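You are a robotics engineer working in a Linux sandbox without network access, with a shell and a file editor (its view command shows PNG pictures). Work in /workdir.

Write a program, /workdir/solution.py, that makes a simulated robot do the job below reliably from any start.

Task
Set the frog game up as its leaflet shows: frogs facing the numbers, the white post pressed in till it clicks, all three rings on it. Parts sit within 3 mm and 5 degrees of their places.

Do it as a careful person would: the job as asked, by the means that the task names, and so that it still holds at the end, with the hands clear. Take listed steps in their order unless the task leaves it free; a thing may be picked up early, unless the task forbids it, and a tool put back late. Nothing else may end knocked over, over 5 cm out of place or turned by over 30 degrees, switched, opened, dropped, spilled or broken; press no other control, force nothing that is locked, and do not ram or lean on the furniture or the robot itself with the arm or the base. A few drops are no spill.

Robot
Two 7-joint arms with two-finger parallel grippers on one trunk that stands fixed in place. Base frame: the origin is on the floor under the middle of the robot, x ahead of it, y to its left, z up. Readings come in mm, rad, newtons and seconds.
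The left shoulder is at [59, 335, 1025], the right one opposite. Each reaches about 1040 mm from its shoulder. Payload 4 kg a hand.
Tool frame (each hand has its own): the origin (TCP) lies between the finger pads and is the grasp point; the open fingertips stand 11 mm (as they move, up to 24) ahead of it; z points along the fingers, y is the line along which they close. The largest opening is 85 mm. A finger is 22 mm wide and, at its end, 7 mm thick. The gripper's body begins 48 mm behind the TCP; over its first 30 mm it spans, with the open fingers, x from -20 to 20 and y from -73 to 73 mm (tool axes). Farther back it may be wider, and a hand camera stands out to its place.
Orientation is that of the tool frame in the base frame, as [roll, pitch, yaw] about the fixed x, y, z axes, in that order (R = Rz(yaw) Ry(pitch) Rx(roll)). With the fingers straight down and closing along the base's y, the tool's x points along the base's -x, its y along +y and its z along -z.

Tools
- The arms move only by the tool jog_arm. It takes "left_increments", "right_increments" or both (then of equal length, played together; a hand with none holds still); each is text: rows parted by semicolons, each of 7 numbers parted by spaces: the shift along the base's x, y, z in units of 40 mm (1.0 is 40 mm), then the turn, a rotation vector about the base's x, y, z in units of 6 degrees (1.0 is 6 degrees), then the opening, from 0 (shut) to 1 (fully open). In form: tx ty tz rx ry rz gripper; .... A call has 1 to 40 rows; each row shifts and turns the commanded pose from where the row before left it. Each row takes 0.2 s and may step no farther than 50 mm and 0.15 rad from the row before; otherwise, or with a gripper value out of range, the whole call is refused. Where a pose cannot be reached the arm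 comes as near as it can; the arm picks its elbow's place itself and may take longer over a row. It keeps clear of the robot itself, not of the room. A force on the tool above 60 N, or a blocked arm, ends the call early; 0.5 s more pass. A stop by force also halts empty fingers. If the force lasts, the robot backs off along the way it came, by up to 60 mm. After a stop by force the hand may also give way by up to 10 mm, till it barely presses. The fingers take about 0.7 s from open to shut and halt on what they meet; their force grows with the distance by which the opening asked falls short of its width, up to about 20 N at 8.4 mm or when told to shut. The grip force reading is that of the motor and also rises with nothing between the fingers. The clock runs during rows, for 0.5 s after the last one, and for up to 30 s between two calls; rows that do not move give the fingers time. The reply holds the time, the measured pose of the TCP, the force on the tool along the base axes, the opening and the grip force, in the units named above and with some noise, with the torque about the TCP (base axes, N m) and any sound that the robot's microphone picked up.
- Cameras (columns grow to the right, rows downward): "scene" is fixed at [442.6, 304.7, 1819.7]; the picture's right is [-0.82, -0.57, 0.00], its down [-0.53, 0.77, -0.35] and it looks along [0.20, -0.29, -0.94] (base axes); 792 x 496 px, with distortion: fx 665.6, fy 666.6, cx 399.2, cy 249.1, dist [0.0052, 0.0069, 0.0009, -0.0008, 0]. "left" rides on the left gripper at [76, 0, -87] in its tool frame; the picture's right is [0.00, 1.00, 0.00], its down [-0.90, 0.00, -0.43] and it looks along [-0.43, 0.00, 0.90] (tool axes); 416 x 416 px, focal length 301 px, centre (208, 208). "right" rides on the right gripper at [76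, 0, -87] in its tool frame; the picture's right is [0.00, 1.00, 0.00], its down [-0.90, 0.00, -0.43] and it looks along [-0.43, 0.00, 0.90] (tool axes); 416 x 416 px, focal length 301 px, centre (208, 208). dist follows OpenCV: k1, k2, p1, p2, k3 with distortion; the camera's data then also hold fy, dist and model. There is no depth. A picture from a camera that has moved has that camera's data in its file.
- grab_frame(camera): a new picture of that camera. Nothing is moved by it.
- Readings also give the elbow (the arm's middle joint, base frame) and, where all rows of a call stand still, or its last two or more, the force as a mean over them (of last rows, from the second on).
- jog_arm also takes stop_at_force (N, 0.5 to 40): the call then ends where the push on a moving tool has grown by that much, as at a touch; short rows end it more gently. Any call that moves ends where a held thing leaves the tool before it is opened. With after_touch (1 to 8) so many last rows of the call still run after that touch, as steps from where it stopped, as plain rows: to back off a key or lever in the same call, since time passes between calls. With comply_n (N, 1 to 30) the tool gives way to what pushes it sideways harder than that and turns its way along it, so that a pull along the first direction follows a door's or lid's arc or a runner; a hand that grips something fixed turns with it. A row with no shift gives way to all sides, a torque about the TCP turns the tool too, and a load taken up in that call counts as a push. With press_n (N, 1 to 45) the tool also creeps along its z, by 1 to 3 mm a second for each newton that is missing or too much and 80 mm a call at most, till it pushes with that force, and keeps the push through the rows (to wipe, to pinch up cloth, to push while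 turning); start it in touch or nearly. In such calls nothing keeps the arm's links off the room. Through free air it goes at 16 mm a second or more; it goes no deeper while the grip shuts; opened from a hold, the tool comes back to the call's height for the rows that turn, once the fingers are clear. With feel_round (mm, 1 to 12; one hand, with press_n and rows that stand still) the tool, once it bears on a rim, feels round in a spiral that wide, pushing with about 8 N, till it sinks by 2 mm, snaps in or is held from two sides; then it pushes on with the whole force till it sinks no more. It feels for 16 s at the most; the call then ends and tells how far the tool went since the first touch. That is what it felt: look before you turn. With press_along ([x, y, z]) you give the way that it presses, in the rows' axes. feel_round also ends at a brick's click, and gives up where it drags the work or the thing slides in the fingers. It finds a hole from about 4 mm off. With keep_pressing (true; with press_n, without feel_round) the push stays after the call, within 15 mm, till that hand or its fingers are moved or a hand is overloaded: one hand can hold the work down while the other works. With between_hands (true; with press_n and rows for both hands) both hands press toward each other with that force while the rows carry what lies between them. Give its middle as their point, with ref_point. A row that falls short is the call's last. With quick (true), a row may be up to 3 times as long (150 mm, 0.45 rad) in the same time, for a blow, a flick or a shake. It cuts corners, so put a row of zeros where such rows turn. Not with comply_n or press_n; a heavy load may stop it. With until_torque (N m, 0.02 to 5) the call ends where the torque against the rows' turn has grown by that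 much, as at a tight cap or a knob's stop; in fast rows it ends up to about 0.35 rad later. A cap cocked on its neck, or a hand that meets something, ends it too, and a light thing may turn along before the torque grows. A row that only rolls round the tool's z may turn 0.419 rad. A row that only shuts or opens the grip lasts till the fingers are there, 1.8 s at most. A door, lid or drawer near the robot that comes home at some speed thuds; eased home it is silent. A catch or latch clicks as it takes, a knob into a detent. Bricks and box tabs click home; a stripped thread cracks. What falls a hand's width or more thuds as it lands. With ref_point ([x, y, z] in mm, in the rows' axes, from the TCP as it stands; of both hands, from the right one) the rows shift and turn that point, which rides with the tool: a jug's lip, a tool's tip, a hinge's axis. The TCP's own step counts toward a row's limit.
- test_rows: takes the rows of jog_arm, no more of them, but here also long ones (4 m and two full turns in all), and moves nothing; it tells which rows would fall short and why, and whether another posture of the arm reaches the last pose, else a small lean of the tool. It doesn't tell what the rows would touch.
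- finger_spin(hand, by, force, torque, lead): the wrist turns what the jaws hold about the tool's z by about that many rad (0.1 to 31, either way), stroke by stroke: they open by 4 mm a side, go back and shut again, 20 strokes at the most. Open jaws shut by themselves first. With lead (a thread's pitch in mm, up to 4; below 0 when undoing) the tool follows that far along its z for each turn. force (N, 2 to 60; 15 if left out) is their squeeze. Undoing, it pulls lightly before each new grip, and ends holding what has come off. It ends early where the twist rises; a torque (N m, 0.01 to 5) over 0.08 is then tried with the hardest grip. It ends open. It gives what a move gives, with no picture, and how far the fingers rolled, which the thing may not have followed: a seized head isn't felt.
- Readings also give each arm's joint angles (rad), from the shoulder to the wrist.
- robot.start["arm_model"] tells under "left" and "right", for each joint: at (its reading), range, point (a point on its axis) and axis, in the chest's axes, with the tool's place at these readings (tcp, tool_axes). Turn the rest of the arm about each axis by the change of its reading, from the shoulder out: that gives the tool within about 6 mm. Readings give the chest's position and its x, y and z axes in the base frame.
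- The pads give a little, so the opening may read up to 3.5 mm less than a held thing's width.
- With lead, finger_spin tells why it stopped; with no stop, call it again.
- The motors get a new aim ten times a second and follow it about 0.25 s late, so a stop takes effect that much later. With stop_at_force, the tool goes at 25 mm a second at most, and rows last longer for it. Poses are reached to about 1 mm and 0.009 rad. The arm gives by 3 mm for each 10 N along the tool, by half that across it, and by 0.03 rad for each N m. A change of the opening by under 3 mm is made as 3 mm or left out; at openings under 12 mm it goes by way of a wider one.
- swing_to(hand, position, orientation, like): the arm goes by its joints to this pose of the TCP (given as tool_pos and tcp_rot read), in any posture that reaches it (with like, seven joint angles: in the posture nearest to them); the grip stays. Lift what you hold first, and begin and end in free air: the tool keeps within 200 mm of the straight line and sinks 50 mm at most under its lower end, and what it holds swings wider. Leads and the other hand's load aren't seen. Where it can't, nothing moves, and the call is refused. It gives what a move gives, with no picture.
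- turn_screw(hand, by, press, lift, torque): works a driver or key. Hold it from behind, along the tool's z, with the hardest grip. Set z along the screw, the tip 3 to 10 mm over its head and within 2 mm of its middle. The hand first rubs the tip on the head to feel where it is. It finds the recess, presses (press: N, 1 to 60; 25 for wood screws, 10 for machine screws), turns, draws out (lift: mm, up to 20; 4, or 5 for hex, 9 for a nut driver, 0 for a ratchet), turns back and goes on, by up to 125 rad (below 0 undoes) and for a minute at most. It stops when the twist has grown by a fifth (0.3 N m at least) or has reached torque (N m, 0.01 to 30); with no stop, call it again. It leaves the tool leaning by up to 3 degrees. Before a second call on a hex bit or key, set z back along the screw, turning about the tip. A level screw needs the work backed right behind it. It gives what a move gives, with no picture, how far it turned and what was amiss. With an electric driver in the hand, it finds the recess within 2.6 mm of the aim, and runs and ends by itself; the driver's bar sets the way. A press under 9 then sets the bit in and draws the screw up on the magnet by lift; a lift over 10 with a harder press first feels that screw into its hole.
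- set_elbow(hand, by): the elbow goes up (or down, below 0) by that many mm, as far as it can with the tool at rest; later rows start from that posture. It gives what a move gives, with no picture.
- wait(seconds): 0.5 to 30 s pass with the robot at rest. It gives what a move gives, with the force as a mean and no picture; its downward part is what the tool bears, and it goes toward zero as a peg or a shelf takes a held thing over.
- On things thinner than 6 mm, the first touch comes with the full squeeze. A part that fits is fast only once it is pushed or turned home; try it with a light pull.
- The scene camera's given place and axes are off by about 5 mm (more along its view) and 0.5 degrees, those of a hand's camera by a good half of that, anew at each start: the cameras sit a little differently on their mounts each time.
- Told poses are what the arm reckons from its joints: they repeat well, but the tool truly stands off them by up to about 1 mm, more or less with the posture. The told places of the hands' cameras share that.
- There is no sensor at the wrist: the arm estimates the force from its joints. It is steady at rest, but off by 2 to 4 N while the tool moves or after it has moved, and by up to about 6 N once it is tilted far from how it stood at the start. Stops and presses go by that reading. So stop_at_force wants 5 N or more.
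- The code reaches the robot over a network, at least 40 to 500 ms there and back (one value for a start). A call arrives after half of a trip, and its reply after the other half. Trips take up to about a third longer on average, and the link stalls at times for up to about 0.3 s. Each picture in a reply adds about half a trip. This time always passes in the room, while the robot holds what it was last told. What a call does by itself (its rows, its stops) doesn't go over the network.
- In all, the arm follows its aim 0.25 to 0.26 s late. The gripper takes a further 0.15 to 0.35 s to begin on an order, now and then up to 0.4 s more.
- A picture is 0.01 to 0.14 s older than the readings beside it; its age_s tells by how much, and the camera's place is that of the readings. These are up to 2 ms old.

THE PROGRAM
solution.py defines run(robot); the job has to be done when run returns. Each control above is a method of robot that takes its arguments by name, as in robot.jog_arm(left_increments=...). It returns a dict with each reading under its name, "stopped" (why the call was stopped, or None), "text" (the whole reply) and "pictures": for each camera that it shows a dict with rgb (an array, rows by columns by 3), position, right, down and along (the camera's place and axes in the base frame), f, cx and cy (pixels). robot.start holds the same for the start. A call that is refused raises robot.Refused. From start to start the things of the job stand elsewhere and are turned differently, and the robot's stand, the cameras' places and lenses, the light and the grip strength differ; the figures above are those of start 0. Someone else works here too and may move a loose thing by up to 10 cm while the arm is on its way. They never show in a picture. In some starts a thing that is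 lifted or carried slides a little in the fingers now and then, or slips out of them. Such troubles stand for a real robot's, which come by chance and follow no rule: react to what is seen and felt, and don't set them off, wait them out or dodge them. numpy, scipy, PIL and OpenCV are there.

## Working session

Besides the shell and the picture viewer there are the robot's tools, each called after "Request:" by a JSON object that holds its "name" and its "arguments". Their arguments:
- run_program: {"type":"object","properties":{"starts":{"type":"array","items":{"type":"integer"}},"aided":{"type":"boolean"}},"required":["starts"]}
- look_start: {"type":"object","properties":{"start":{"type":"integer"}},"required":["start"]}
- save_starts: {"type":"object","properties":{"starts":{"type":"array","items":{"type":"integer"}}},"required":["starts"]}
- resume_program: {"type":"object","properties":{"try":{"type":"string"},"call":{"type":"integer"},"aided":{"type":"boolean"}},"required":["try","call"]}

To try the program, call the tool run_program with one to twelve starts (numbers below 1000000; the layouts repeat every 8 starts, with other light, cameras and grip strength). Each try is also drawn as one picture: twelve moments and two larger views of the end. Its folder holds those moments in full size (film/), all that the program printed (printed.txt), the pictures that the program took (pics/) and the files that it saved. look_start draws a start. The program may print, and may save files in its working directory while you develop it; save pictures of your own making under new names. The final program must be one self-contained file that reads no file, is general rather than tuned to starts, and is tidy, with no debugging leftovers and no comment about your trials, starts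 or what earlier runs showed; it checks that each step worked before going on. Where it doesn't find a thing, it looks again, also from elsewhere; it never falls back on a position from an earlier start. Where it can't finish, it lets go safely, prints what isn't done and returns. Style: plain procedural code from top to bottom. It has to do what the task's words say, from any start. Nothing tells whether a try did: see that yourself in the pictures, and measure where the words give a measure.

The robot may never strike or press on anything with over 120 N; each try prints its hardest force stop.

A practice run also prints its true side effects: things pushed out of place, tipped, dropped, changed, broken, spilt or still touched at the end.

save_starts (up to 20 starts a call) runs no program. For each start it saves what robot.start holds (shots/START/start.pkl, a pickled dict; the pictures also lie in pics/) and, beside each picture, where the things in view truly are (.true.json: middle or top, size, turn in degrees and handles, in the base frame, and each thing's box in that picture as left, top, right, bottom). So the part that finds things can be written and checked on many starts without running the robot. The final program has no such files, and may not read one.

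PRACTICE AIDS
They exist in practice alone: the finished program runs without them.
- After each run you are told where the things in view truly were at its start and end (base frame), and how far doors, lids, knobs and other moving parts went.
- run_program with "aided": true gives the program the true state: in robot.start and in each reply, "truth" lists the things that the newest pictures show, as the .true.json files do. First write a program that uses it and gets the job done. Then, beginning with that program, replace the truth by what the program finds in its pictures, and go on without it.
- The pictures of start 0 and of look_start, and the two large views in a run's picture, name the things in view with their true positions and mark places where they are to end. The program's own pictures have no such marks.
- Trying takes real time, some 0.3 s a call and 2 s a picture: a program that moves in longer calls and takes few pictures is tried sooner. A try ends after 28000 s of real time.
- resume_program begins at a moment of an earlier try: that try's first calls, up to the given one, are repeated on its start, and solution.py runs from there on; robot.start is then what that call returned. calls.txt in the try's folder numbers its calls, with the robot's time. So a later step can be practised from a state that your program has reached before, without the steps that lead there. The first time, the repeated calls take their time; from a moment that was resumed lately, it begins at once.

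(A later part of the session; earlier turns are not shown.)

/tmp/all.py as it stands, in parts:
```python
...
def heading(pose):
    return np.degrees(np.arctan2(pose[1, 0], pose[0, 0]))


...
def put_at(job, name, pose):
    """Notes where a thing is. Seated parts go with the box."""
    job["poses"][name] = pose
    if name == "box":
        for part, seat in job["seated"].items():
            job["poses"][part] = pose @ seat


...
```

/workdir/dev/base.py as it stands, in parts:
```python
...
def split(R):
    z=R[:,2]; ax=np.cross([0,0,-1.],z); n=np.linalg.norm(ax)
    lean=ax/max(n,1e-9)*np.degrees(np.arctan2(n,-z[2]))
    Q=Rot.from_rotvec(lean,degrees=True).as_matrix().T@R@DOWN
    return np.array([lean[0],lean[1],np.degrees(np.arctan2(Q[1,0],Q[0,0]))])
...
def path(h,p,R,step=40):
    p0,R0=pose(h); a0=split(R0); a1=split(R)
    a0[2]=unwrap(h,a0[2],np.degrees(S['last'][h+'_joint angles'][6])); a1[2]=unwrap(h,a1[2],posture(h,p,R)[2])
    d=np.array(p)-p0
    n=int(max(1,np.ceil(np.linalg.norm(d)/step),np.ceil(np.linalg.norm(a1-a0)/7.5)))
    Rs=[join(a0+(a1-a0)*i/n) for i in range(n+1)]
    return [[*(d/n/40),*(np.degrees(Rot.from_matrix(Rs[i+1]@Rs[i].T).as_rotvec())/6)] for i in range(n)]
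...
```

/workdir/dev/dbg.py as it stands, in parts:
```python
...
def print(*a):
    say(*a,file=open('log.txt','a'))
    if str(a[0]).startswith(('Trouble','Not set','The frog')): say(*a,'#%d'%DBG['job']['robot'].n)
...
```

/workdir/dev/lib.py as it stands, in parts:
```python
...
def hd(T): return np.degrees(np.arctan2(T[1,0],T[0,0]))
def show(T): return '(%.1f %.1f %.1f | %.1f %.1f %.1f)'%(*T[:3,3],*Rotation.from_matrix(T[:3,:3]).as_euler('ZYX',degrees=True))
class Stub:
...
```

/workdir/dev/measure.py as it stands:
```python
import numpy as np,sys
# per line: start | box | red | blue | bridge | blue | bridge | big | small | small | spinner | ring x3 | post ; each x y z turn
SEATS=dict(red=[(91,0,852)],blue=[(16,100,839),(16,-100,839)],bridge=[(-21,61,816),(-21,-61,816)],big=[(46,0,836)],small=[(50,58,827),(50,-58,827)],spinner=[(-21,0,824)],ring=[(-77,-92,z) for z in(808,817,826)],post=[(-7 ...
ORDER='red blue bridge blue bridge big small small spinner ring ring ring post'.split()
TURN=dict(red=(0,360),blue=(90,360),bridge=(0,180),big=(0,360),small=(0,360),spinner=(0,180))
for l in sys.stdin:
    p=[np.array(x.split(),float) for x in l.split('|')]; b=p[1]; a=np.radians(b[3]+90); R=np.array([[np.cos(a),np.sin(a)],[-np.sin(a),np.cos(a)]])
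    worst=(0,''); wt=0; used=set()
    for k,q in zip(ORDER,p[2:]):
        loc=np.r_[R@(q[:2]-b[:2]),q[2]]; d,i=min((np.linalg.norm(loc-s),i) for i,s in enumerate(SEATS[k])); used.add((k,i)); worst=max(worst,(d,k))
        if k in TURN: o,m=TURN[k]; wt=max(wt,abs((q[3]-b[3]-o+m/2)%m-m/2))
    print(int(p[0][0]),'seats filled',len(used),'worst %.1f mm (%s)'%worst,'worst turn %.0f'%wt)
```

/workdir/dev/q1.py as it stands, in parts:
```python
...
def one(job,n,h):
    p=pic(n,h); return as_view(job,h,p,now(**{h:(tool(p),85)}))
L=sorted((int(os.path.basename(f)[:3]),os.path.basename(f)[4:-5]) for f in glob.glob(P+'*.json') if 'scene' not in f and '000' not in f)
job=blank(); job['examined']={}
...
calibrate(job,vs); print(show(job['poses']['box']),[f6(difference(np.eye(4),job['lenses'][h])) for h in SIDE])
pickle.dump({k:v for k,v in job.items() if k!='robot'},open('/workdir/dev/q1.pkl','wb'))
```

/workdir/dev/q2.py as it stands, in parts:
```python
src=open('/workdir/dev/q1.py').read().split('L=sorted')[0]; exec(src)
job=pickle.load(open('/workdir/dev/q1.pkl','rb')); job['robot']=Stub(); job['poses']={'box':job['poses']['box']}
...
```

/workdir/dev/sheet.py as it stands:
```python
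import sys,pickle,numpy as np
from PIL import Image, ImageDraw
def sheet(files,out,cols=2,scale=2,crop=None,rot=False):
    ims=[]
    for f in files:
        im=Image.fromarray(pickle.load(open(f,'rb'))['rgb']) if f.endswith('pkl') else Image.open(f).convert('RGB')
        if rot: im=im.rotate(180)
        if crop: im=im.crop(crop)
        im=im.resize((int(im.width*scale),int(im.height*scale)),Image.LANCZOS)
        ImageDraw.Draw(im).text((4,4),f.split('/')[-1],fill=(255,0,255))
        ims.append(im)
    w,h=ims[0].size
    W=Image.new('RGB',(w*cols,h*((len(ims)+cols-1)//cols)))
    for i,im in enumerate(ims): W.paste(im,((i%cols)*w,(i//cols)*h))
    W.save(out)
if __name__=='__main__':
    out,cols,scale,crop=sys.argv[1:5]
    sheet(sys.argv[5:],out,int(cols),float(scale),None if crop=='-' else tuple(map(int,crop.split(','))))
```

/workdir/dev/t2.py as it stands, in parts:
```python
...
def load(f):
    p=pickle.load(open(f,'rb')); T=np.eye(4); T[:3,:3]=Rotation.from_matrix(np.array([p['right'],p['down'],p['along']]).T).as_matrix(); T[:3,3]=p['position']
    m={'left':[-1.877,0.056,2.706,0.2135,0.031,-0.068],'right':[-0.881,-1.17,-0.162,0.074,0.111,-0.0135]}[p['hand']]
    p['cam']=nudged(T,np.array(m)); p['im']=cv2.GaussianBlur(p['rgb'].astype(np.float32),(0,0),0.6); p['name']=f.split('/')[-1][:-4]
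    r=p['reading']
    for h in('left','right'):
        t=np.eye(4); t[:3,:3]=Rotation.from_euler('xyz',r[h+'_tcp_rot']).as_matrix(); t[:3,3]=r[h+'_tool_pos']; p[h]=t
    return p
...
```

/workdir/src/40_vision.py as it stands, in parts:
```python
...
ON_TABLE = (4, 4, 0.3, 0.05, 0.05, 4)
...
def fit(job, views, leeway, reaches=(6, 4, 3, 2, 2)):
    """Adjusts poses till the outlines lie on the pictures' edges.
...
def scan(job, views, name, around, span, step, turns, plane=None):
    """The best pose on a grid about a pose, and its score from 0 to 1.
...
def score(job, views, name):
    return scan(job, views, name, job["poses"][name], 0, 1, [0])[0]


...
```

```bash
cd /workdir; cat src/*.py | cmp - solution.py && cmp solution.py runs/040_start87/solution.py && echo same; python dev/measure.py <<'E'
87|736 -39 786 -106|823 -64 852 -106|778 53 839 -16|733 26 816 -106|723 -139 839 -16|699 -91 816 74|780 -52 836 -106|800 3 827 -106|768 -109 827 -106|715 -34 824 -106|637 -107 817 0|637 -107 808 0|636 -107 826 0|636 -106 822 0
88|695 -23 786 -110|781 -54 852 -110|745 66 839 -20|697 42 816 -110|676 -122 839 -20|654 -73 816 70|738 -39 836 -110|762 14 827 -110|723 -95 827 -110|676 -16 824 -110|592 -84 808 0|592 -84 817 0|592 -84 826 0|591 -83 822 0
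89|677 -30 786 -79|766 -13 852 -79|674 71 839 11|645 26 816 -79|712 -125 839 11|668 -95 816 -79|722 -22 836 -79|738 -78 827 -79|715 36 827 -78|657 -35 824 -79|620 -137 817 0|619 -136 808 0|619 -136 826 0|619 -135 822 0
90|696 -1 786 -108|782 -29 852 -108|681 -100 839 -18|695 64 816 -108|742 90 839 -18|657 -52 816 -108|740 -14 836 -108|726 -71 827 -108|761 39 827 -108|676 6 824 -108|594 -65 826 0|595 -65 808 0|595 -65 817 0|594 -64 822 0
91|691 -32 786 -108|777 -60 852 -108|737 59 839 -18|690 33 816 -108|675 -131 839 -18|652 -83 816 -108|734 -46 836 -109|720 -102 827 -108|756 7 827 -108|671 -25 824 -108|589 -95 808 0|589 -95 826 0|589 -96 817 0|589 -95 822 0
92|694 -24 786 -104|782 -47 852 -104|685 -125 839 -14|658 -77 816 -104|735 69 839 -14|689 41 816 -104|739 -35 836 -105|728 -93 827 -103|757 20 827 -104|674 -19 824 -104|597 -95 817 0|598 -93 808 0|596 -93 826 0|597 -94 822 0
93|705 -35 786 -78|794 -16 852 -78|700 67 839 12|672 21 816 -78|741 -129 839 12|697 -99 816 -79|750 -25 836 -78|766 -82 827 -79|742 32 827 -78|684 -39 824 -78|649 -142 808 0|648 -142 817 0|648 -140 826 0|648 -140 822 0
94|694 -46 786 -96|785 -55 852 -96|700 -147 839 -6|667 -105 816 -96|720 52 839 -6|680 17 816 -96|740 -51 836 -96|750 7 827 -95|738 -109 827 -96|673 -45 824 -96|608 -131 817 0|609 -132 808 0|610 -131 826 0|608 -130 822 0
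95|735 -37 786 -107|822 -63 852 -106|779 54 839 -16|733 28 816 -107|722 -137 839 -16|698 -90 816 -107|779 -50 836 -107|800 4 827 -106|767 -107 827 -106|715 -31 824 -106|636 -104 817 0|636 -105 808 0|635 -104 826 0|635 -103 822 0
96|697 -23 786 -110|783 -53 852 -110|746 66 839 -20|699 42 816 -110|679 -122 839 -20|657 -74 816 70|740 -39 836 -109|764 14 827 -109|725 -94 827 -109|678 -16 824 -110|595 -85 808 0|594 -84 817 0|595 -84 826 0|594 -84 822 0
97|674 -29 786 -79|764 -11 852 -79|671 72 839 11|642 27 816 -78|710 -124 839 12|666 -93 816 -79|719 -20 836 -78|735 -76 827 -78|712 38 827 -78|654 -34 824 101|618 -135 808 0|618 -135 817 0|617 -135 826 0|617 -134 822 0
98|698 -1 786 -108|784 -29 852 -108|682 -101 839 -18|697 64 816 -108|745 89 839 -18|659 -53 816 -108|741 -15 836 -108|727 -72 827 -108|764 38 827 -109|678 7 824 -108|595 -64 826 0|596 -65 808 0|595 -65 817 0|596 -64 822 0
E
F=""; for s in $(seq 87 98); do f=$(ls runs/040_start$s/pics/*_right.png | sort | tail -1); cp $f v/s$s.png; F="$F v/s$s.png"; done; python dev/sheet.py v/a.png 4 1.0 - $F; sed -n 148,207p src/60_plan.py; grep -n "BOX_SHIFT\|SLIDE" src/*.py | head
```

```text
same
87 seats filled 13 worst 1.1 mm (spinner) worst turn 0
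88 seats filled 13 worst 1.2 mm (ring) worst turn 0
89 seats filled 13 worst 2.2 mm (ring) worst turn 1
90 seats filled 13 worst 1.3 mm (blue) worst turn 0
91 seats filled 13 worst 1.1 mm (blue) worst turn 1
92 seats filled 13 worst 1.9 mm (ring) worst turn 1
93 seats filled 13 worst 1.3 mm (ring) worst turn 1
94 seats filled 13 worst 2.8 mm (ring) worst turn 1
95 seats filled 13 worst 3.0 mm (ring) worst turn 1
96 seats filled 13 worst 2.6 mm (ring) worst turn 1
97 seats filled 13 worst 2.3 mm (ring) worst turn 1
98 seats filled 13 worst 1.5 mm (ring) worst turn 1
    return min(cost, 2 + REGRIP_COST + sum(ends) / 2)


def effort(job, box, cost_of):
    """What the steps would cost with the box at this pose."""
    job = dict(job, poses=dict(job["poses"]), seated=dict(job["seated"]))
    total = sum(min(strain(job, hand, raised(box @ job["way"]["end"] @ inv(in_hand), 25)), 20)
                for hand, (_, in_hand) in job["held"].items())
    for kind, seat in open_steps(job)[len(job["held"]):]:
        put_at(job, "box", box)
        if kind in ("post", "ring") or not loose(job, kind):
            continue
        cost, name = min((step_cost(job, name, job["poses"][name], box @ seat, cost_of), name)
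                         for name in loose(job, kind))
        total += cost
        job["seated"][name] = seat
    return total


def slides(job, name, riders):
    """Poses near its first place to which the box or the holder is free to slide, and costs."""
    start, points = job["poses"][name], part_skin(name)
    home = job["first seen"].get(name, start)
    heights = widened(relief(job, solids_of(job, set(standing(job)) - {name, *riders})), 12)
    sole = points[points[:, 2] < points[:, 2].min() + 1]
    sole = sole[heights[cells_of(apply(start, sole))] < job["table"] + 3]
    found = []
    for back, aside, turn in product((0, 22, 32, 42), range(-30, 31, 15), range(-25, 26, 5)):
        place = shifted(home, (-back, aside, 0)) @ frame(yaw=turn)
        if np.hypot(back, aside) < 45 and all(
                headroom(heights, pose, sole) > -3
                and overhang(job, pose, sole) <= overhang(job, start, sole)
                for pose in line(start, place, 12)):
            change = difference(start, place)
            found.append((place, 1.5 + norm(change[:3]) / 60 + norm(change[3:]) / 30))
    return found


def best_box_place(job):
    """Where to slide the box so that the seats come in reach."""
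    options = sorted(slides(job, "box", job["seated"]),
                     key=lambda option: option[1] + effort(job, option[0], least_cost))
    return min([(job["poses"]["box"], 0)] + options[:8] + options[8:100:8],
               key=lambda option: option[1] + effort(job, option[0], true_cost))[0]


def holder_way(job, goal):
    """How to slide the holder by a blue board so that the red one comes in reach for its goal."""
    poses, riders = job["poses"], in_holder(job)
    own = {name: inv(poses["holder"]) @ poses[name] for name in riders}
    options = [(cost + step_cost(job, "red board", to @ own["red board"], goal, least_cost), to)
               for to, cost in slides(job, "holder", riders)]
    for _, place in sorted(options, key=lambda option: option[0])[:20]:
        way = cheapest(choose_grip(job, name, poses[name], place @ own[name])
                       for name in riders if kind_of(name) == "blue board")
        if way["cost"] < np.inf:
            return way
    raise RuntimeError("the red board is out of reach")
```

View /workdir/v/a.png

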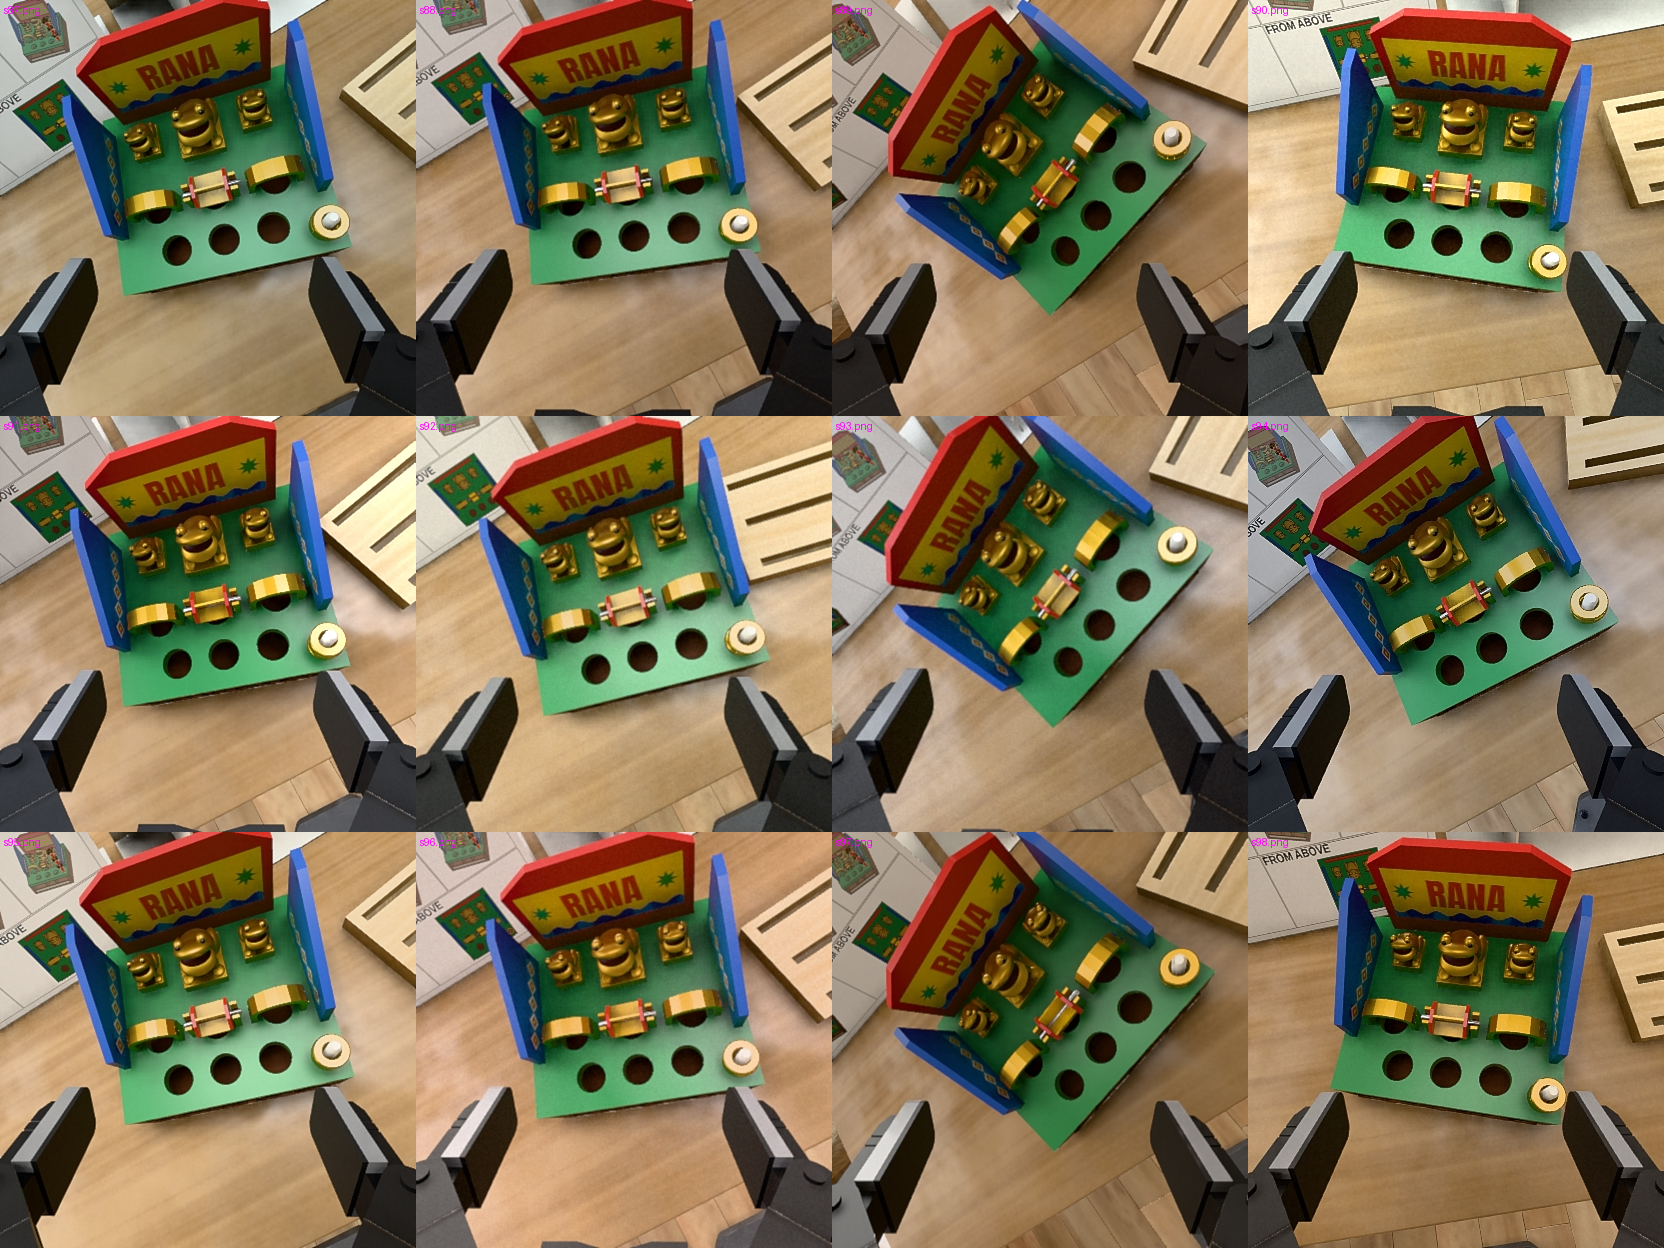

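```bash
cd /workdir; P=runs/040_start91/pics; ls $P | grep png | head -40 | tr '\n' ' '; echo; sed -n 40,85p runs/040_start91/calls.txt | awk '{printf "%s:%s:%s  ",$1,$2,substr($4,1,4)}' | fold -w 200; python dev/sheet.py v/a.png 4 1.0 - $(ls $P/*.png | sed -n 14,29p); sed -n 1,8p src/60_plan.py; python dev/q1.py 040_start91 | tail -1
```

```text
000_left.png 000_right.png 000_scene.png 004_left.png 007_left.png 012_left.png 015_right.png 019_right.png 022_right.png 027_left.png 032_left.png 034_left.png 039_right.png 043_right.png 048_right.png 052_left.png 058_left.png 061_left.png 063_left.png 066_right.png 068_right.png 072_right.png 076_left.png 082_left.png 084_left.png 087_left.png 090_left.png 099_left.png 100_right.png 103_left.png 104_right.png 113_left.png 114_right.png 117_left.png 118_right.png 122_left.png 131_left.png 132_right.png 135_left.png 136_right.png 
40:196.9:jog_  41:197.2:grab  42:200.7:jog_  43:201.0:grab  44:204.8:jog_  45:205.1:grab  46:212.1:jog_  47:212.4:grab  48:218.1:jog_  49:218.3:grab  50:224.0:jog_  51:227.3:jog_  52:227.6:grab  53:26
2.9:jog_  54:268.8:jog_  55:269.1:grab  56:271.6:jog_  57:273.8:jog_  58:276.2:jog_  59:278.8:jog_  60:279.1:grab  61:281.2:jog_  62:281.5:grab  63:284.6:jog_  64:288.4:jog_  65:288.6:grab  66:295.2:j
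og_  67:295.5:grab  68:296.8:jog_  69:300.0:jog_  70:301.4:jog_  71:303.8:jog_  72:305.8:jog_  73:311.9:jog_  74:318.6:jog_  75:318.8:grab  76:319.3:grab  77:322.6:jog_  78:324.6:jog_  79:324.9:grab  
80:325.2:grab  81:327.9:jog_  82:329.3:jog_  83:331.4:jog_  84:332.7:jog_  85:350.1:jog_  # ---------------------------------------------------------------- planning

REGRIP_COST, ODD_GRIP_COST = 4, 6
PLAYS = (7, 11, 16)  # how much wider than a part the fingers may open
ON_ITS_SIDE = [frame(roll=90), frame(roll=-90)]


@lru_cache(None)
(740.5 -11.6 804.0 | -5.0 0.1 -0.0) ['[2.83 1.09 -0.26 0.10 -0.13 0.33]', '[-0.87 0.73 -0.52 0.09 -0.08 -0.20]']
```

View /workdir/v/a.png

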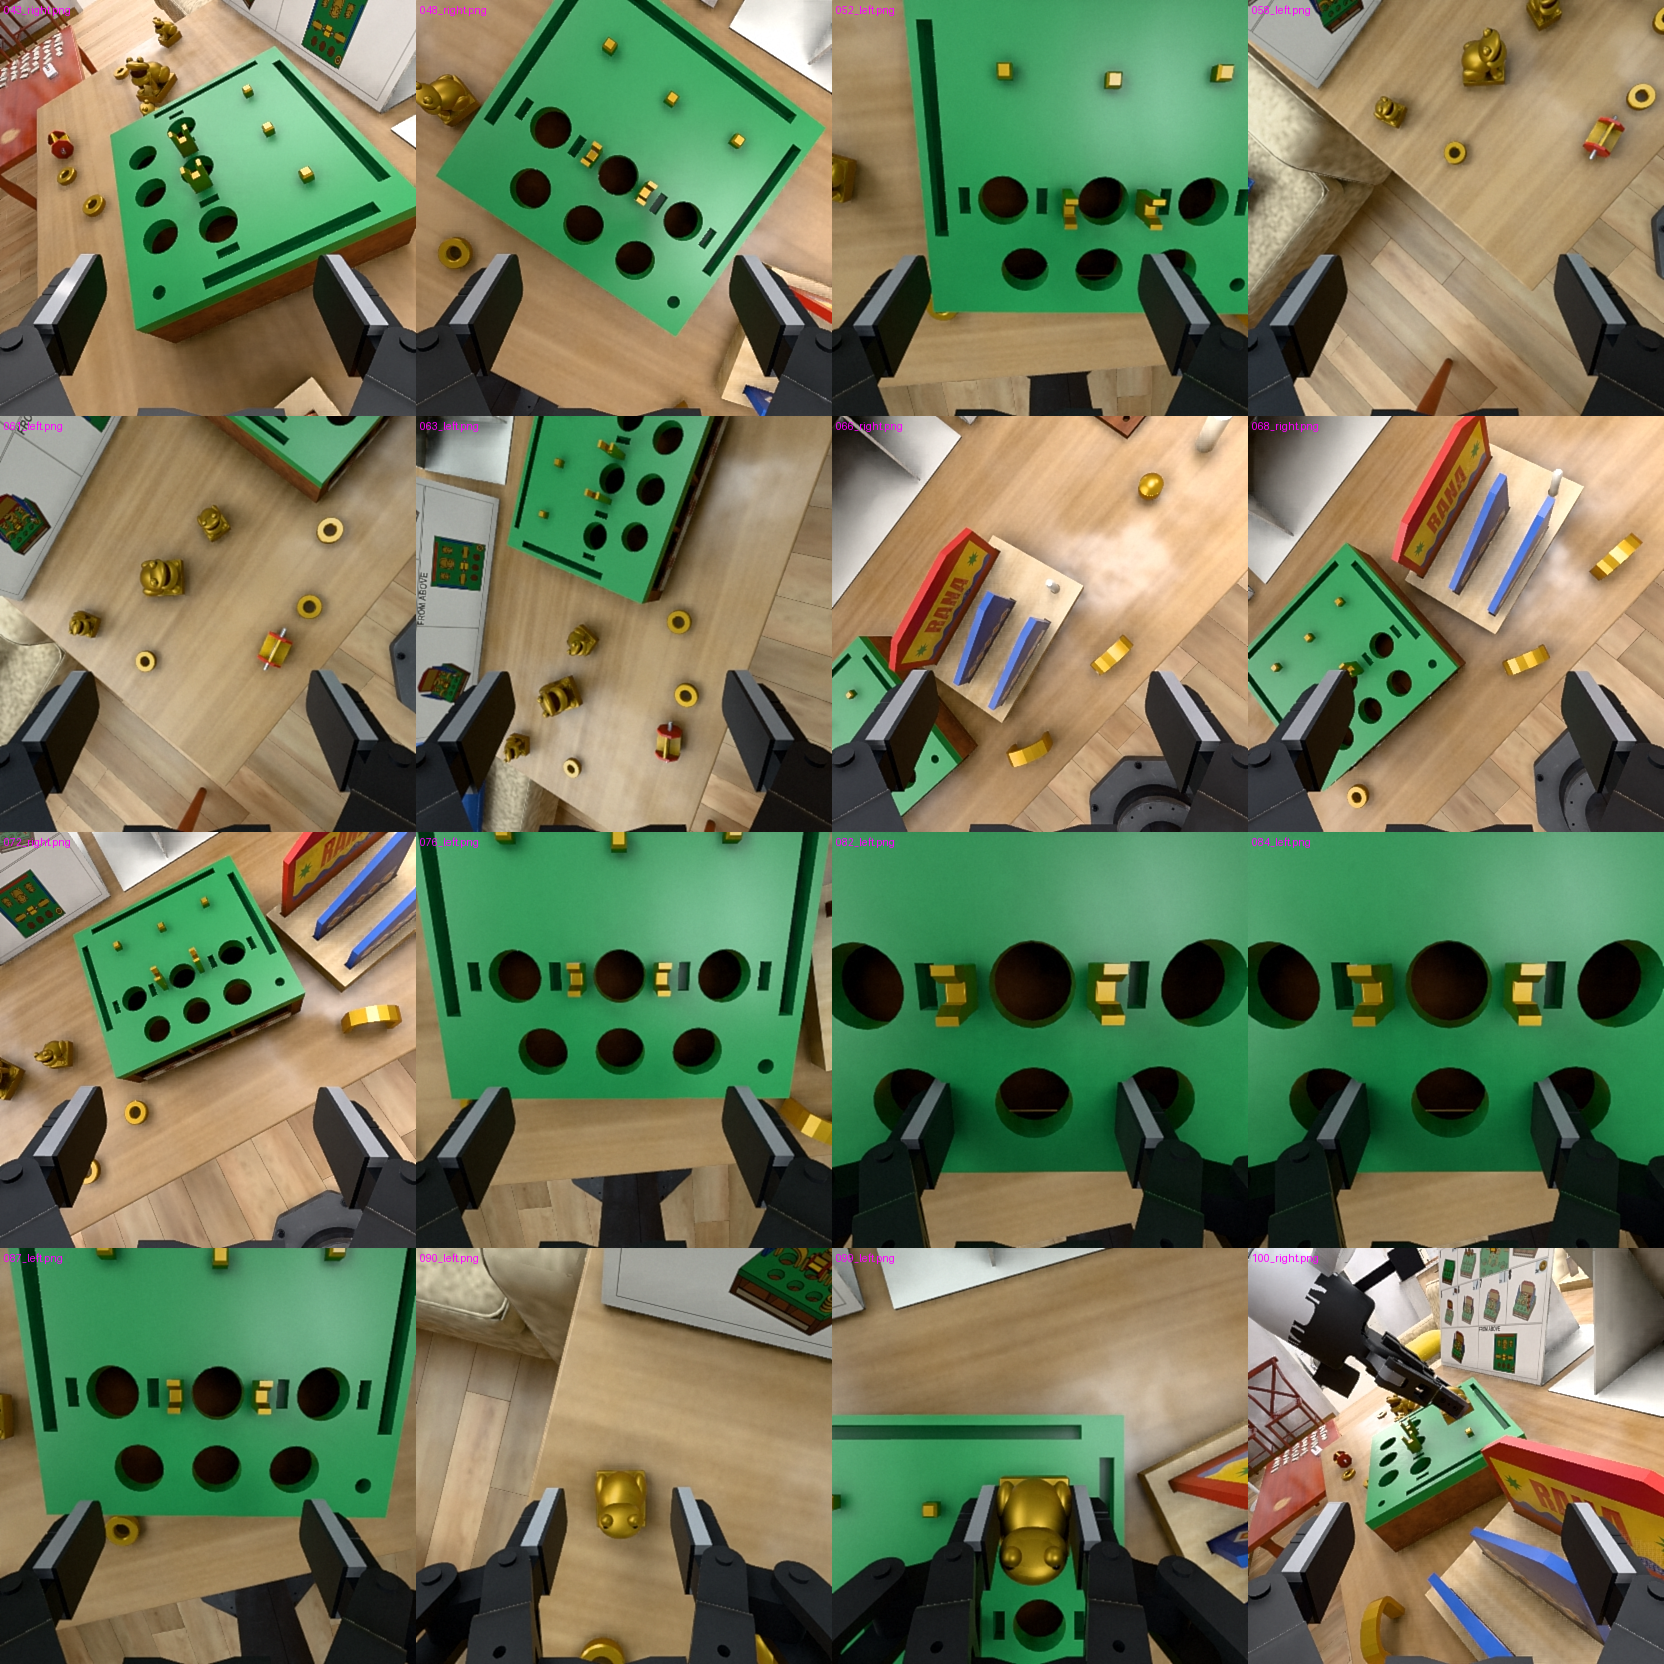

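```bash
cd /workdir; cat > dev/q4.py <<'E'
src=open('/workdir/dev/q1.py').read().split('L=sorted')[0]; exec(src)
job=pickle.load(open('/workdir/dev/q1.pkl','rb')); job['robot']=Stub(); job['poses']={'box':job['poses']['box']}; home=job['poses']['box']
L=sorted((int(os.path.basename(f)[:3]),os.path.basename(f)[4:-5]) for f in glob.glob(P+'*.json') if 'scene' not in f and '000' not in f)
for n,h in L[12:]:
    v=one(job,n,h)
    val,pose=scan(job,[v],'box',job['poses']['box'],60 if n<88 else 12,2,range(-16,17,2) if n<88 else (-2,0,2))
    if val<.4: continue
    old=job['poses']['box']; put_at(job,'box',pose); fit(job,[v],{'box':ON_TABLE}); s=score(job,[v],'box')
    if s<.6: put_at(job,'box',old); continue
    B=job['poses']['box']; print(n,h[0],'%.2f'%s,'%.1f %.1f %.1f'%(*B[:2,3],heading(B)),'d=%.0f'%norm((B-home)[:2,3]),end=' | ')
E
python dev/q4.py 040_start91 | fold -w 220
```

```text
52 l 0.79 700.3 -50.0 -5.9 d=56 | 61 l 0.77 700.2 -50.0 -5.9 d=56 | 63 l 0.82 700.5 -49.6 -5.9 d=55 | 66 r 0.79 700.3 -50.7 -5.9 d=56 | 68 r 0.82 700.6 -50.6 -5.9 d=56 | 72 r 0.81 700.5 -50.4 -5.9 d=56 | 76 l 0.81 700.4 
-50.0 -5.9 d=55 | 82 l 0.73 696.3 -33.1 -14.8 d=49 | 84 l 0.73 696.9 -28.9 -15.9 d=47 | 87 l 0.82 696.6 -28.7 -15.8 d=47 | 118 r 0.61 690.6 -32.6 -18.1 d=54 | 122 l 0.67 693.0 -25.7 -18.2 d=50 | 132 r 0.67 691.0 -32.6 -1
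8.2 d=54 | 136 r 0.64 691.0 -32.6 -18.2 d=54 | 144 r 0.60 691.0 -32.6 -18.2 d=54 | 148 l 0.61 690.8 -32.2 -18.2 d=54 | 149 r 0.70 691.0 -32.7 -18.2 d=54 | 161 l 0.65 690.9 -32.0 -18.2 d=54 | 165 l 0.61 691.2 -31.9 -18.2 
d=53 | 176 l 0.66 690.9 -32.0 -18.2 d=54 | 177 r 0.63 690.9 -32.7 -18.2 d=54 | 189 l 0.65 690.9 -32.2 -18.2 d=54 | 190 r 0.65 690.7 -32.8 -18.2 d=54 | 204 l 0.71 690.7 -32.1 -18.2 d=54 | 205 r 0.65 690.6 -32.7 -18.2 d=54
 | 208 r 0.69 689.6 -37.2 -18.2 d=57 | 266 r 0.65 690.8 -32.5 -18.2 d=54 | 409 l 0.84 690.8 -32.0 -18.2 d=54 | 
```

```bash
cd /workdir; P=runs/040_start97/pics; ls $P | grep png | sed 's/.png//; s/_left/l/; s/_right/r/' | tr '\n' ' ' | fold -w 220; echo; sed -n 74,180p src/50_find.py; sed -n 272,330p src/50_find.py; sed -n 174,216p src/20_parts.py; sed -n 1,9p src/50_find.py
```

```text
000l 000r 000_scene 006l 008l 013l 016r 020r 023r 028l 031l 037l 041r 044r 049r 052r 058r 060r 062r 066r 068l 079l 080r 083l 084r 090l 091r 094l 095r 099l 108l 109r 112l 113r 121l 122r 126l 127r 130l 139l 140r 144l 145r 
150l 151r 154l 155r 159l 171l 173l 176l 178r 181r 184r 187l 189l 193l 195l 197l 201l 203l 205l 209l 211l 216l 218l 220r 222r 224r 227l 229l 232l 237l 239l 241l 246l 248l 251l 254l 256l 258l 260r 263r 265r 269l 271l 274l 
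278r 280r 282r 284l 286l 291l 293l 295l 298l 301l 303l 306l 308l 310l 314l 316l 320l 322l 324l 326l 329l 335l 337l 341l 347l 349l 351l 353r 355r 358r 362l 364l 368l 370l 372l 375l 378l 380l 384l 386l 388l 391l 394l 396l 
399l 401l 403l 405l 407l 409l 412l 415l 417l 421l 423l 425l 429l 432l 436l 438l 440r 442r 444r 446l 448l 450l 455l 457l 460l 462l 464l 467l 470r 472r 475r 477r 479r 481r 483r 485r 487r 489l 491l 493l 496r 499r 502r 505l 
507l 509l 512r 514r 517r 519r 521r 524r 527r 529r 532r 534r 536r 538r 541l 557l 560l 568r 570r 572r 582l 594l 595r 598l 599r 604l 605r 609l 610r 613r 624r 625l 628r 629l 634r 635l 638r 639l 643r 652r 653l 656r 657l 662r 
663l 666r 667l 671l 679l 680r 683l 684r 689l 690r 693l 694r 698r 707r 708l 711r 712l 719r 720l 723r 724l 727r 735r 736l 739r 740l 747r 748l 752r 753l 756r 764r 765l 768r 769l 776r 777l 785l 794l 795r 798l 799r 807l 808r 
811l 819l 820r 823l 824r 831l 832r 838l 840l 842l 844r 846r 849r 853l 855l 858l 860l 868l 869r 872l 873r 880l 881r 884l 887r 
def sweep(job, azimuth, tilt):
    """Pictures of the whole work area."""
    return [look(job, hand, [(670, y * SIDE[hand], job["table"])],
                 bearing(180 - azimuth * SIDE[hand], tilt), 400)
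            for hand, y in product(free_hands(job), (370, 220, 60))]


def patches(job, view, kind):
    """Areas and poses for a kind of part at patches of its colour that nothing known explains."""
    mask = (colour_map(view, KINDS[kind]["colour"]) > 0.5).astype(np.uint8)
    for corners, _ in view["hands"] + solids_of(job, set(job["poses"]) - {"holder", "box"}):
        if apply(inv(view["camera"]), corners)[:, 2].min() > 5:
            hull = cv2.convexHull(np.round(project(view, corners)).astype(np.int32))
            cv2.polylines(cv2.fillConvexPoly(mask, hull, 0), [hull], True, 0, 5)
    _, _, sizes, middles = cv2.connectedComponentsWithStats(cv2.morphologyEx(
        mask, cv2.MORPH_CLOSE, np.ones((5, 5))))
    middle, radius = size_of(kind)
    found = []
    for size, pixel in zip(sizes[1:], middles[1:]):
        for level in job["table"] + KINDS[kind]["rest"] + np.array([BOX_HEIGHT, 0]):
            spot = unproject(view, pixel[None], level + max(middle[2], 0))[0]
            pose = upright(job, kind, frame(spot))
            if abs(pose[2, 3] - level) < BOX_HEIGHT / 2:
                scale = norm(spot - view["camera"][:3, 3]) / view["focus"]
                length, area = size[2:4].max() * scale, size[4] * scale ** 2
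                if length > 0.7 * radius and area > 60 and in_work_area(spot):
                    found.append((area, pose))
                break
    return found


def in_work_area(spot):
    return np.all((spot[:2] > WORK_AREA[0]) & (spot[:2] < WORK_AREA[1]))


def missing(job, kind):
    return [name for name in names_of(kind) if name not in job["poses"]]


def lost_parts(job):
    return [name for kind in dict(STEPS) for name in missing(job, kind)]


def seeds(job, views, kind):
    """Poses from which to seek a kind of part, no two of them close together."""
    found = [patch for view in views for patch in patches(job, view, kind)]
    kept = []
    if kind == "post" and "holder" in job["poses"]:
        kept.append(upright(job, kind, job["poses"]["holder"] @ frame((*HOLDER_SLOTS[kind][0], 0))))
    for _, pose in sorted(found, key=lambda patch: -patch[0]):
        if not any(close(pose, old, 8 + size_of(kind)[1] / 3, 360) for old in kept):
            kept.append(pose)
    return kept


def search(job, views, name, around):
    """Seeks a thing that stands near a pose, turned any way. Returns its score and pose."""
    views = showing(job, views, name, around)[:4]
    if not views:
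        return 0, around
    radius, twins = size_of(name)[1], facts(name)["twins"]
    step = np.clip(radius / 12, 2, 4)
    turn = np.degrees(2 * step / radius)
    sectors = np.array_split(np.arange(0, 360 / len(twins), turn), max(4 // len(twins), 1))
    fine = np.arange(-2, 3) * turn / 3 if twins != ALL_ROUND else [0]
    for span in (min(8 + radius / 2, 50), 16):
        rough = [scan(job, views[:2], name, around, span, step, turns)[1] for turns in sectors]
        value, pose = best_of(scan(job, views, name, pose, 1.5 * step, step / 2, fine)
                              for pose in rough)
        shown = showing(job, views, name, pose)
        if shown and in_work_area(pose[:3, 3]) and vacant(job, name, pose):
            return value * (1 if len(shown) > 1 else 0.85), pose
    return 0, around


def seek(job, views, kinds):
    """Notes the missing things of these kinds that the views show standing, the clearest first."""
    while True:
        finds = [(*search(job, views, missing(job, kind)[0], seed), kind)
                 for kind in kinds if missing(job, kind) for seed in seeds(job, views, kind)]
        count = len(job["poses"])
        for value, pose, kind in sorted(finds, key=lambda find: -find[0]):
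            if (value > FROM_AFAR * facts(kind)["match"] and missing(job, kind)
                    and vacant(job, kind, pose) and has_bore(job, views, kind, pose)):
                name = missing(job, kind)[0]
                put_at(job, name, pose)
                fit(job, showing(job, views, name, pose), {name: ON_TABLE})
        if len(job["poses"]) == count:
            return


def has_bore(job, views, name, pose):
    """Whether a ring shows a brass face about a darker hole, unlike other round things."""
    if kind_of(name) != "ring":
        return True
    for view in showing(job, views, name, pose):
        eye = apply(inv(pose), view["camera"][:3, 3])
        heights = np.full(24, 9 * (eye[2] > 0))
        rounds = [np.c_[radius * circle(24), heights] for radius in (4.5, 10.7)]
        hole, face = sample(view["rgb"], project(view, apply(pose, rounds)))
        fitting = (face.sum(1) > 1.15 * hole.sum(1)) & (face[:, 0] > 0.95 * face[:, 1])
        if abs(unit(eye)[2]) > 0.5 and fitting.mean() > 0.6:
            return True
    return False


def vacant(job, name, pose):
def identify(job, views, name, spot):
    """Notes how near views show a missing part about a spot: seated, standing or fallen over."""
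    least, twins = facts(name)["match"], facts(name)["twins"]
    for kind, seat in open_steps(job):
        goal = job["poses"]["box"] @ seat
        if kind == kind_of(name) and norm(goal[:2, 3] - spot[:2]) < 40:
            job["seated"][name] = seat
            put_at(job, name, goal)
            if sits(job, views, name, least):
                return
            del job["seated"][name], job["poses"][name]
    standing_pose = search(job, views, name, upright(job, name, frame(spot)))[1]
    value, pose = refined(job, views, name, standing_pose, ON_TABLE)
    finds = [refined(job, views, name, rough, FALLEN, (10, 8, 6, 5, 4, 3, 2, 2))
             for rough in fallen_poses(job, views, name, spot)]
    value, pose = best_of([(value + 0.05, pose)] + finds)
    if name == "post" and not stands(pose):  # only its rounded head tells its ends apart
        value, pose = best_of(refined(job, views, name, either, ASKEW, (3, 2, 2, 2))
                              for either in (pose, pose @ END_OVER_END))
    if tilt_of(pose) > 1 and close(pose, laid(job, name, pose), 6, 1):
        pose = laid(job, name, pose)
    if twins == ALL_ROUND:
        pose = pose @ frame(yaw=np.degrees(np.arctan2(pose[2, 1], pose[2, 0])))
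    if value > least and vacant(job, name, pose) and has_bore(job, views, name, pose):
        put_at(job, name, pose)
        if name == "red board":
            face_print(job, views)


def examine(job, name, around, reach):
    """Looks from close by and from three sides for a missing part within reach of a pose."""
    middle, radius = size_of(name)
    spot, distance = apply(laid(job, name, around), middle), 140 + 2.2 * radius
    hand = max(free_hands(job), key=lambda hand: SIDE[hand] * spot[1])
    views = [look(job, hand, [spot], bearing(180, 10), distance)]
    near = [apply(pose, middle) for pose in seeds(job, views, kind_of(name))]
    near = [(norm((point - spot)[:2]), point) for point in near]
    _, spot = min(near + [(reach, spot)], key=lambda option: option[0])
    views += [look(job, hand, [spot], bearing(azimuth, 42), distance) for azimuth in (120, 240)]
    identify(job, views, name, spot)


def recover(job, views, name):
    """Examines where a missing part was last seen, then patches of its colour.

    Of these, the near ones come first, and those that have not yet been examined for it.
    """
    last, visited = job["last seen"].get(name), job["examined"].setdefault(name, [])
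    places = sorted(seeds(job, views, kind_of(name)), key=lambda pose: (
        sum(300 * close(pose, old, 25, 360) for old in visited)
        + (0 if last is None else norm((pose - last)[:2, 3]))))
    if last is not None:
        examine(job, name, last, 150)
    for pose in places[:4]:
        if name not in job["poses"]:
            visited.append(pose)
            examine(job, name, pose, 40)


def solids_of(job, names):
    return [body for name in names for body in placed(job["poses"][name], facts(name)["solids"])]


def put_at(job, name, pose):
    """Notes where a thing is. Seated parts go with the box."""
    job["poses"][name] = pose
    if name == "box":
        for part, seat in job["seated"].items():
            job["poses"][part] = pose @ seat


def held_names(job):
    return [name for name, _ in job["held"].values()]


def standing(job):
    return [name for name in job["poses"] if name not in held_names(job)]


def in_holder(job):
    """The boards and the post that stand as high as they do in the holder."""
    return [name for name, pose in job["poses"].items() if "sunk" in facts(name) and stands(pose)
            and abs(pose[2, 3] + facts(name)["sunk"] - HOLDER_HEIGHT - job["table"]) < 3]


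def forget(job, name):
    """Strikes a thing from the notes, with all that may have moved along with it.

    Seated parts come back when the box is found again.
    """
    job["seated"].pop(name, None)
    riders = in_holder(job)
    along = [*job["seated"]] if name == "box" else ["holder", *riders] if name in riders else []
    for gone in {name, *along} & set(job["poses"]):
        job["last seen"][gone] = job["poses"].pop(gone)


def open_steps(job):
    return [(kind, seat) for kind, seat in STEPS
            if not any(close(seat, taken, 1, 360) for taken in job["seated"].values())]


# ---------------------------------------------------------------- finding things

WORK_AREA = ((470, -560), (FAR_LIMIT - 8, 490))
FROM_AFAR = 0.8  # the share of a near picture's score that a far one has to reach
ROUGHLY = (30, 8)  # how near a hand has to come to the place that it is to look from
SWEEPS = [(0, 25), (45, 40), (-30, 12)]  # azimuth and tilt of the looks over the table
BOX_VIEWS = [(0, 45, 280), (80, 45, 260), (0, 5, 230)]  # the like, and the distance, for the box
```

View /workdir/runs/040_start97/film.png

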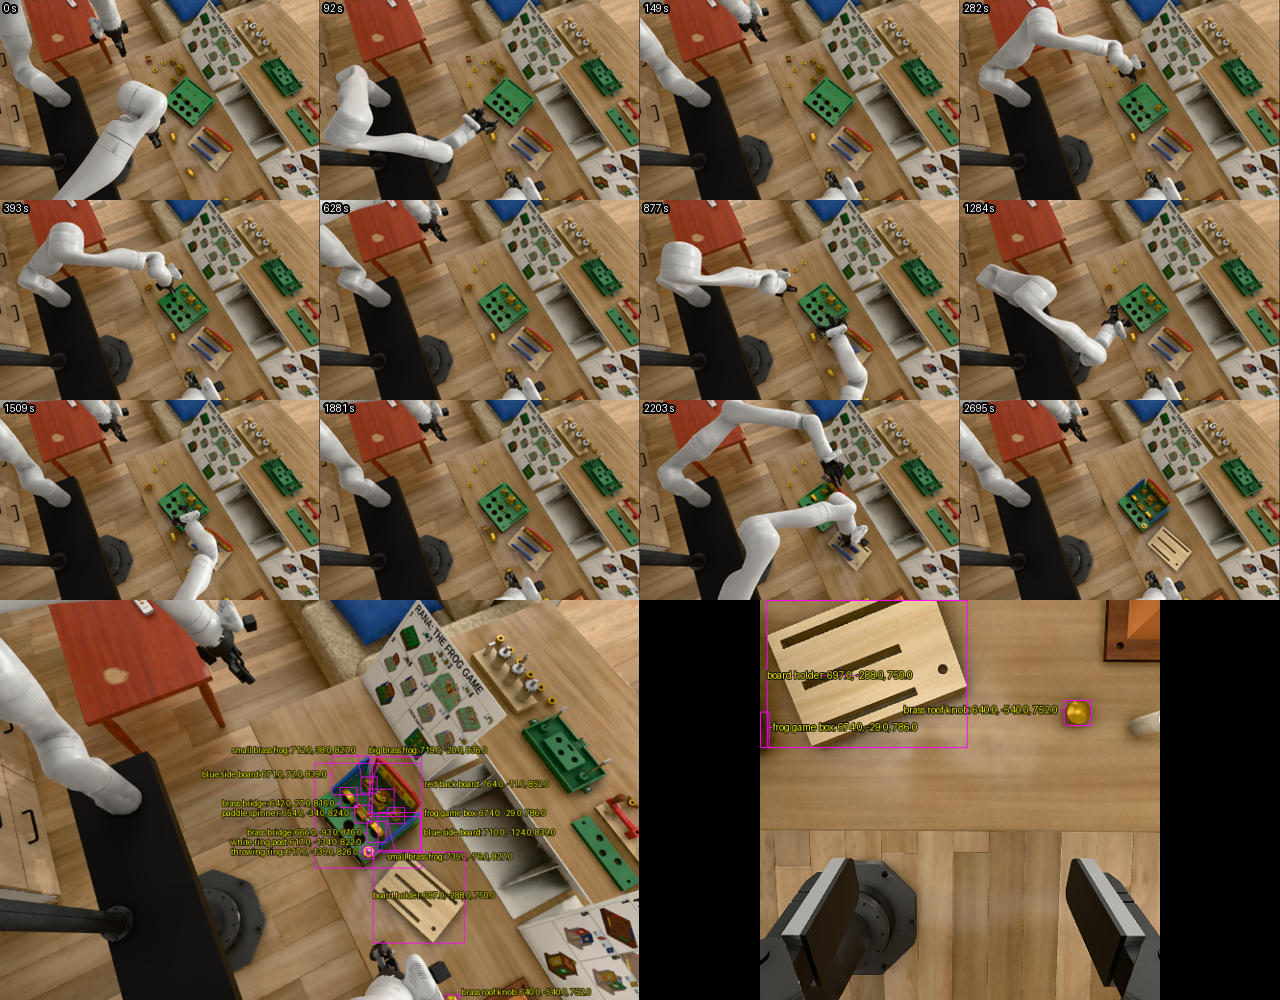

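```bash
cd /workdir; P=runs/040_start97/pics; python dev/sheet.py v/a.png 4 1.0 - $P/{159_left,171_left,173_left,176_left,187_left,189_left,193_left,195_left,197_left,201_left,203_left,205_left,209_left,211_left,541_left,557_left}.png
```

```text
(no output)
```

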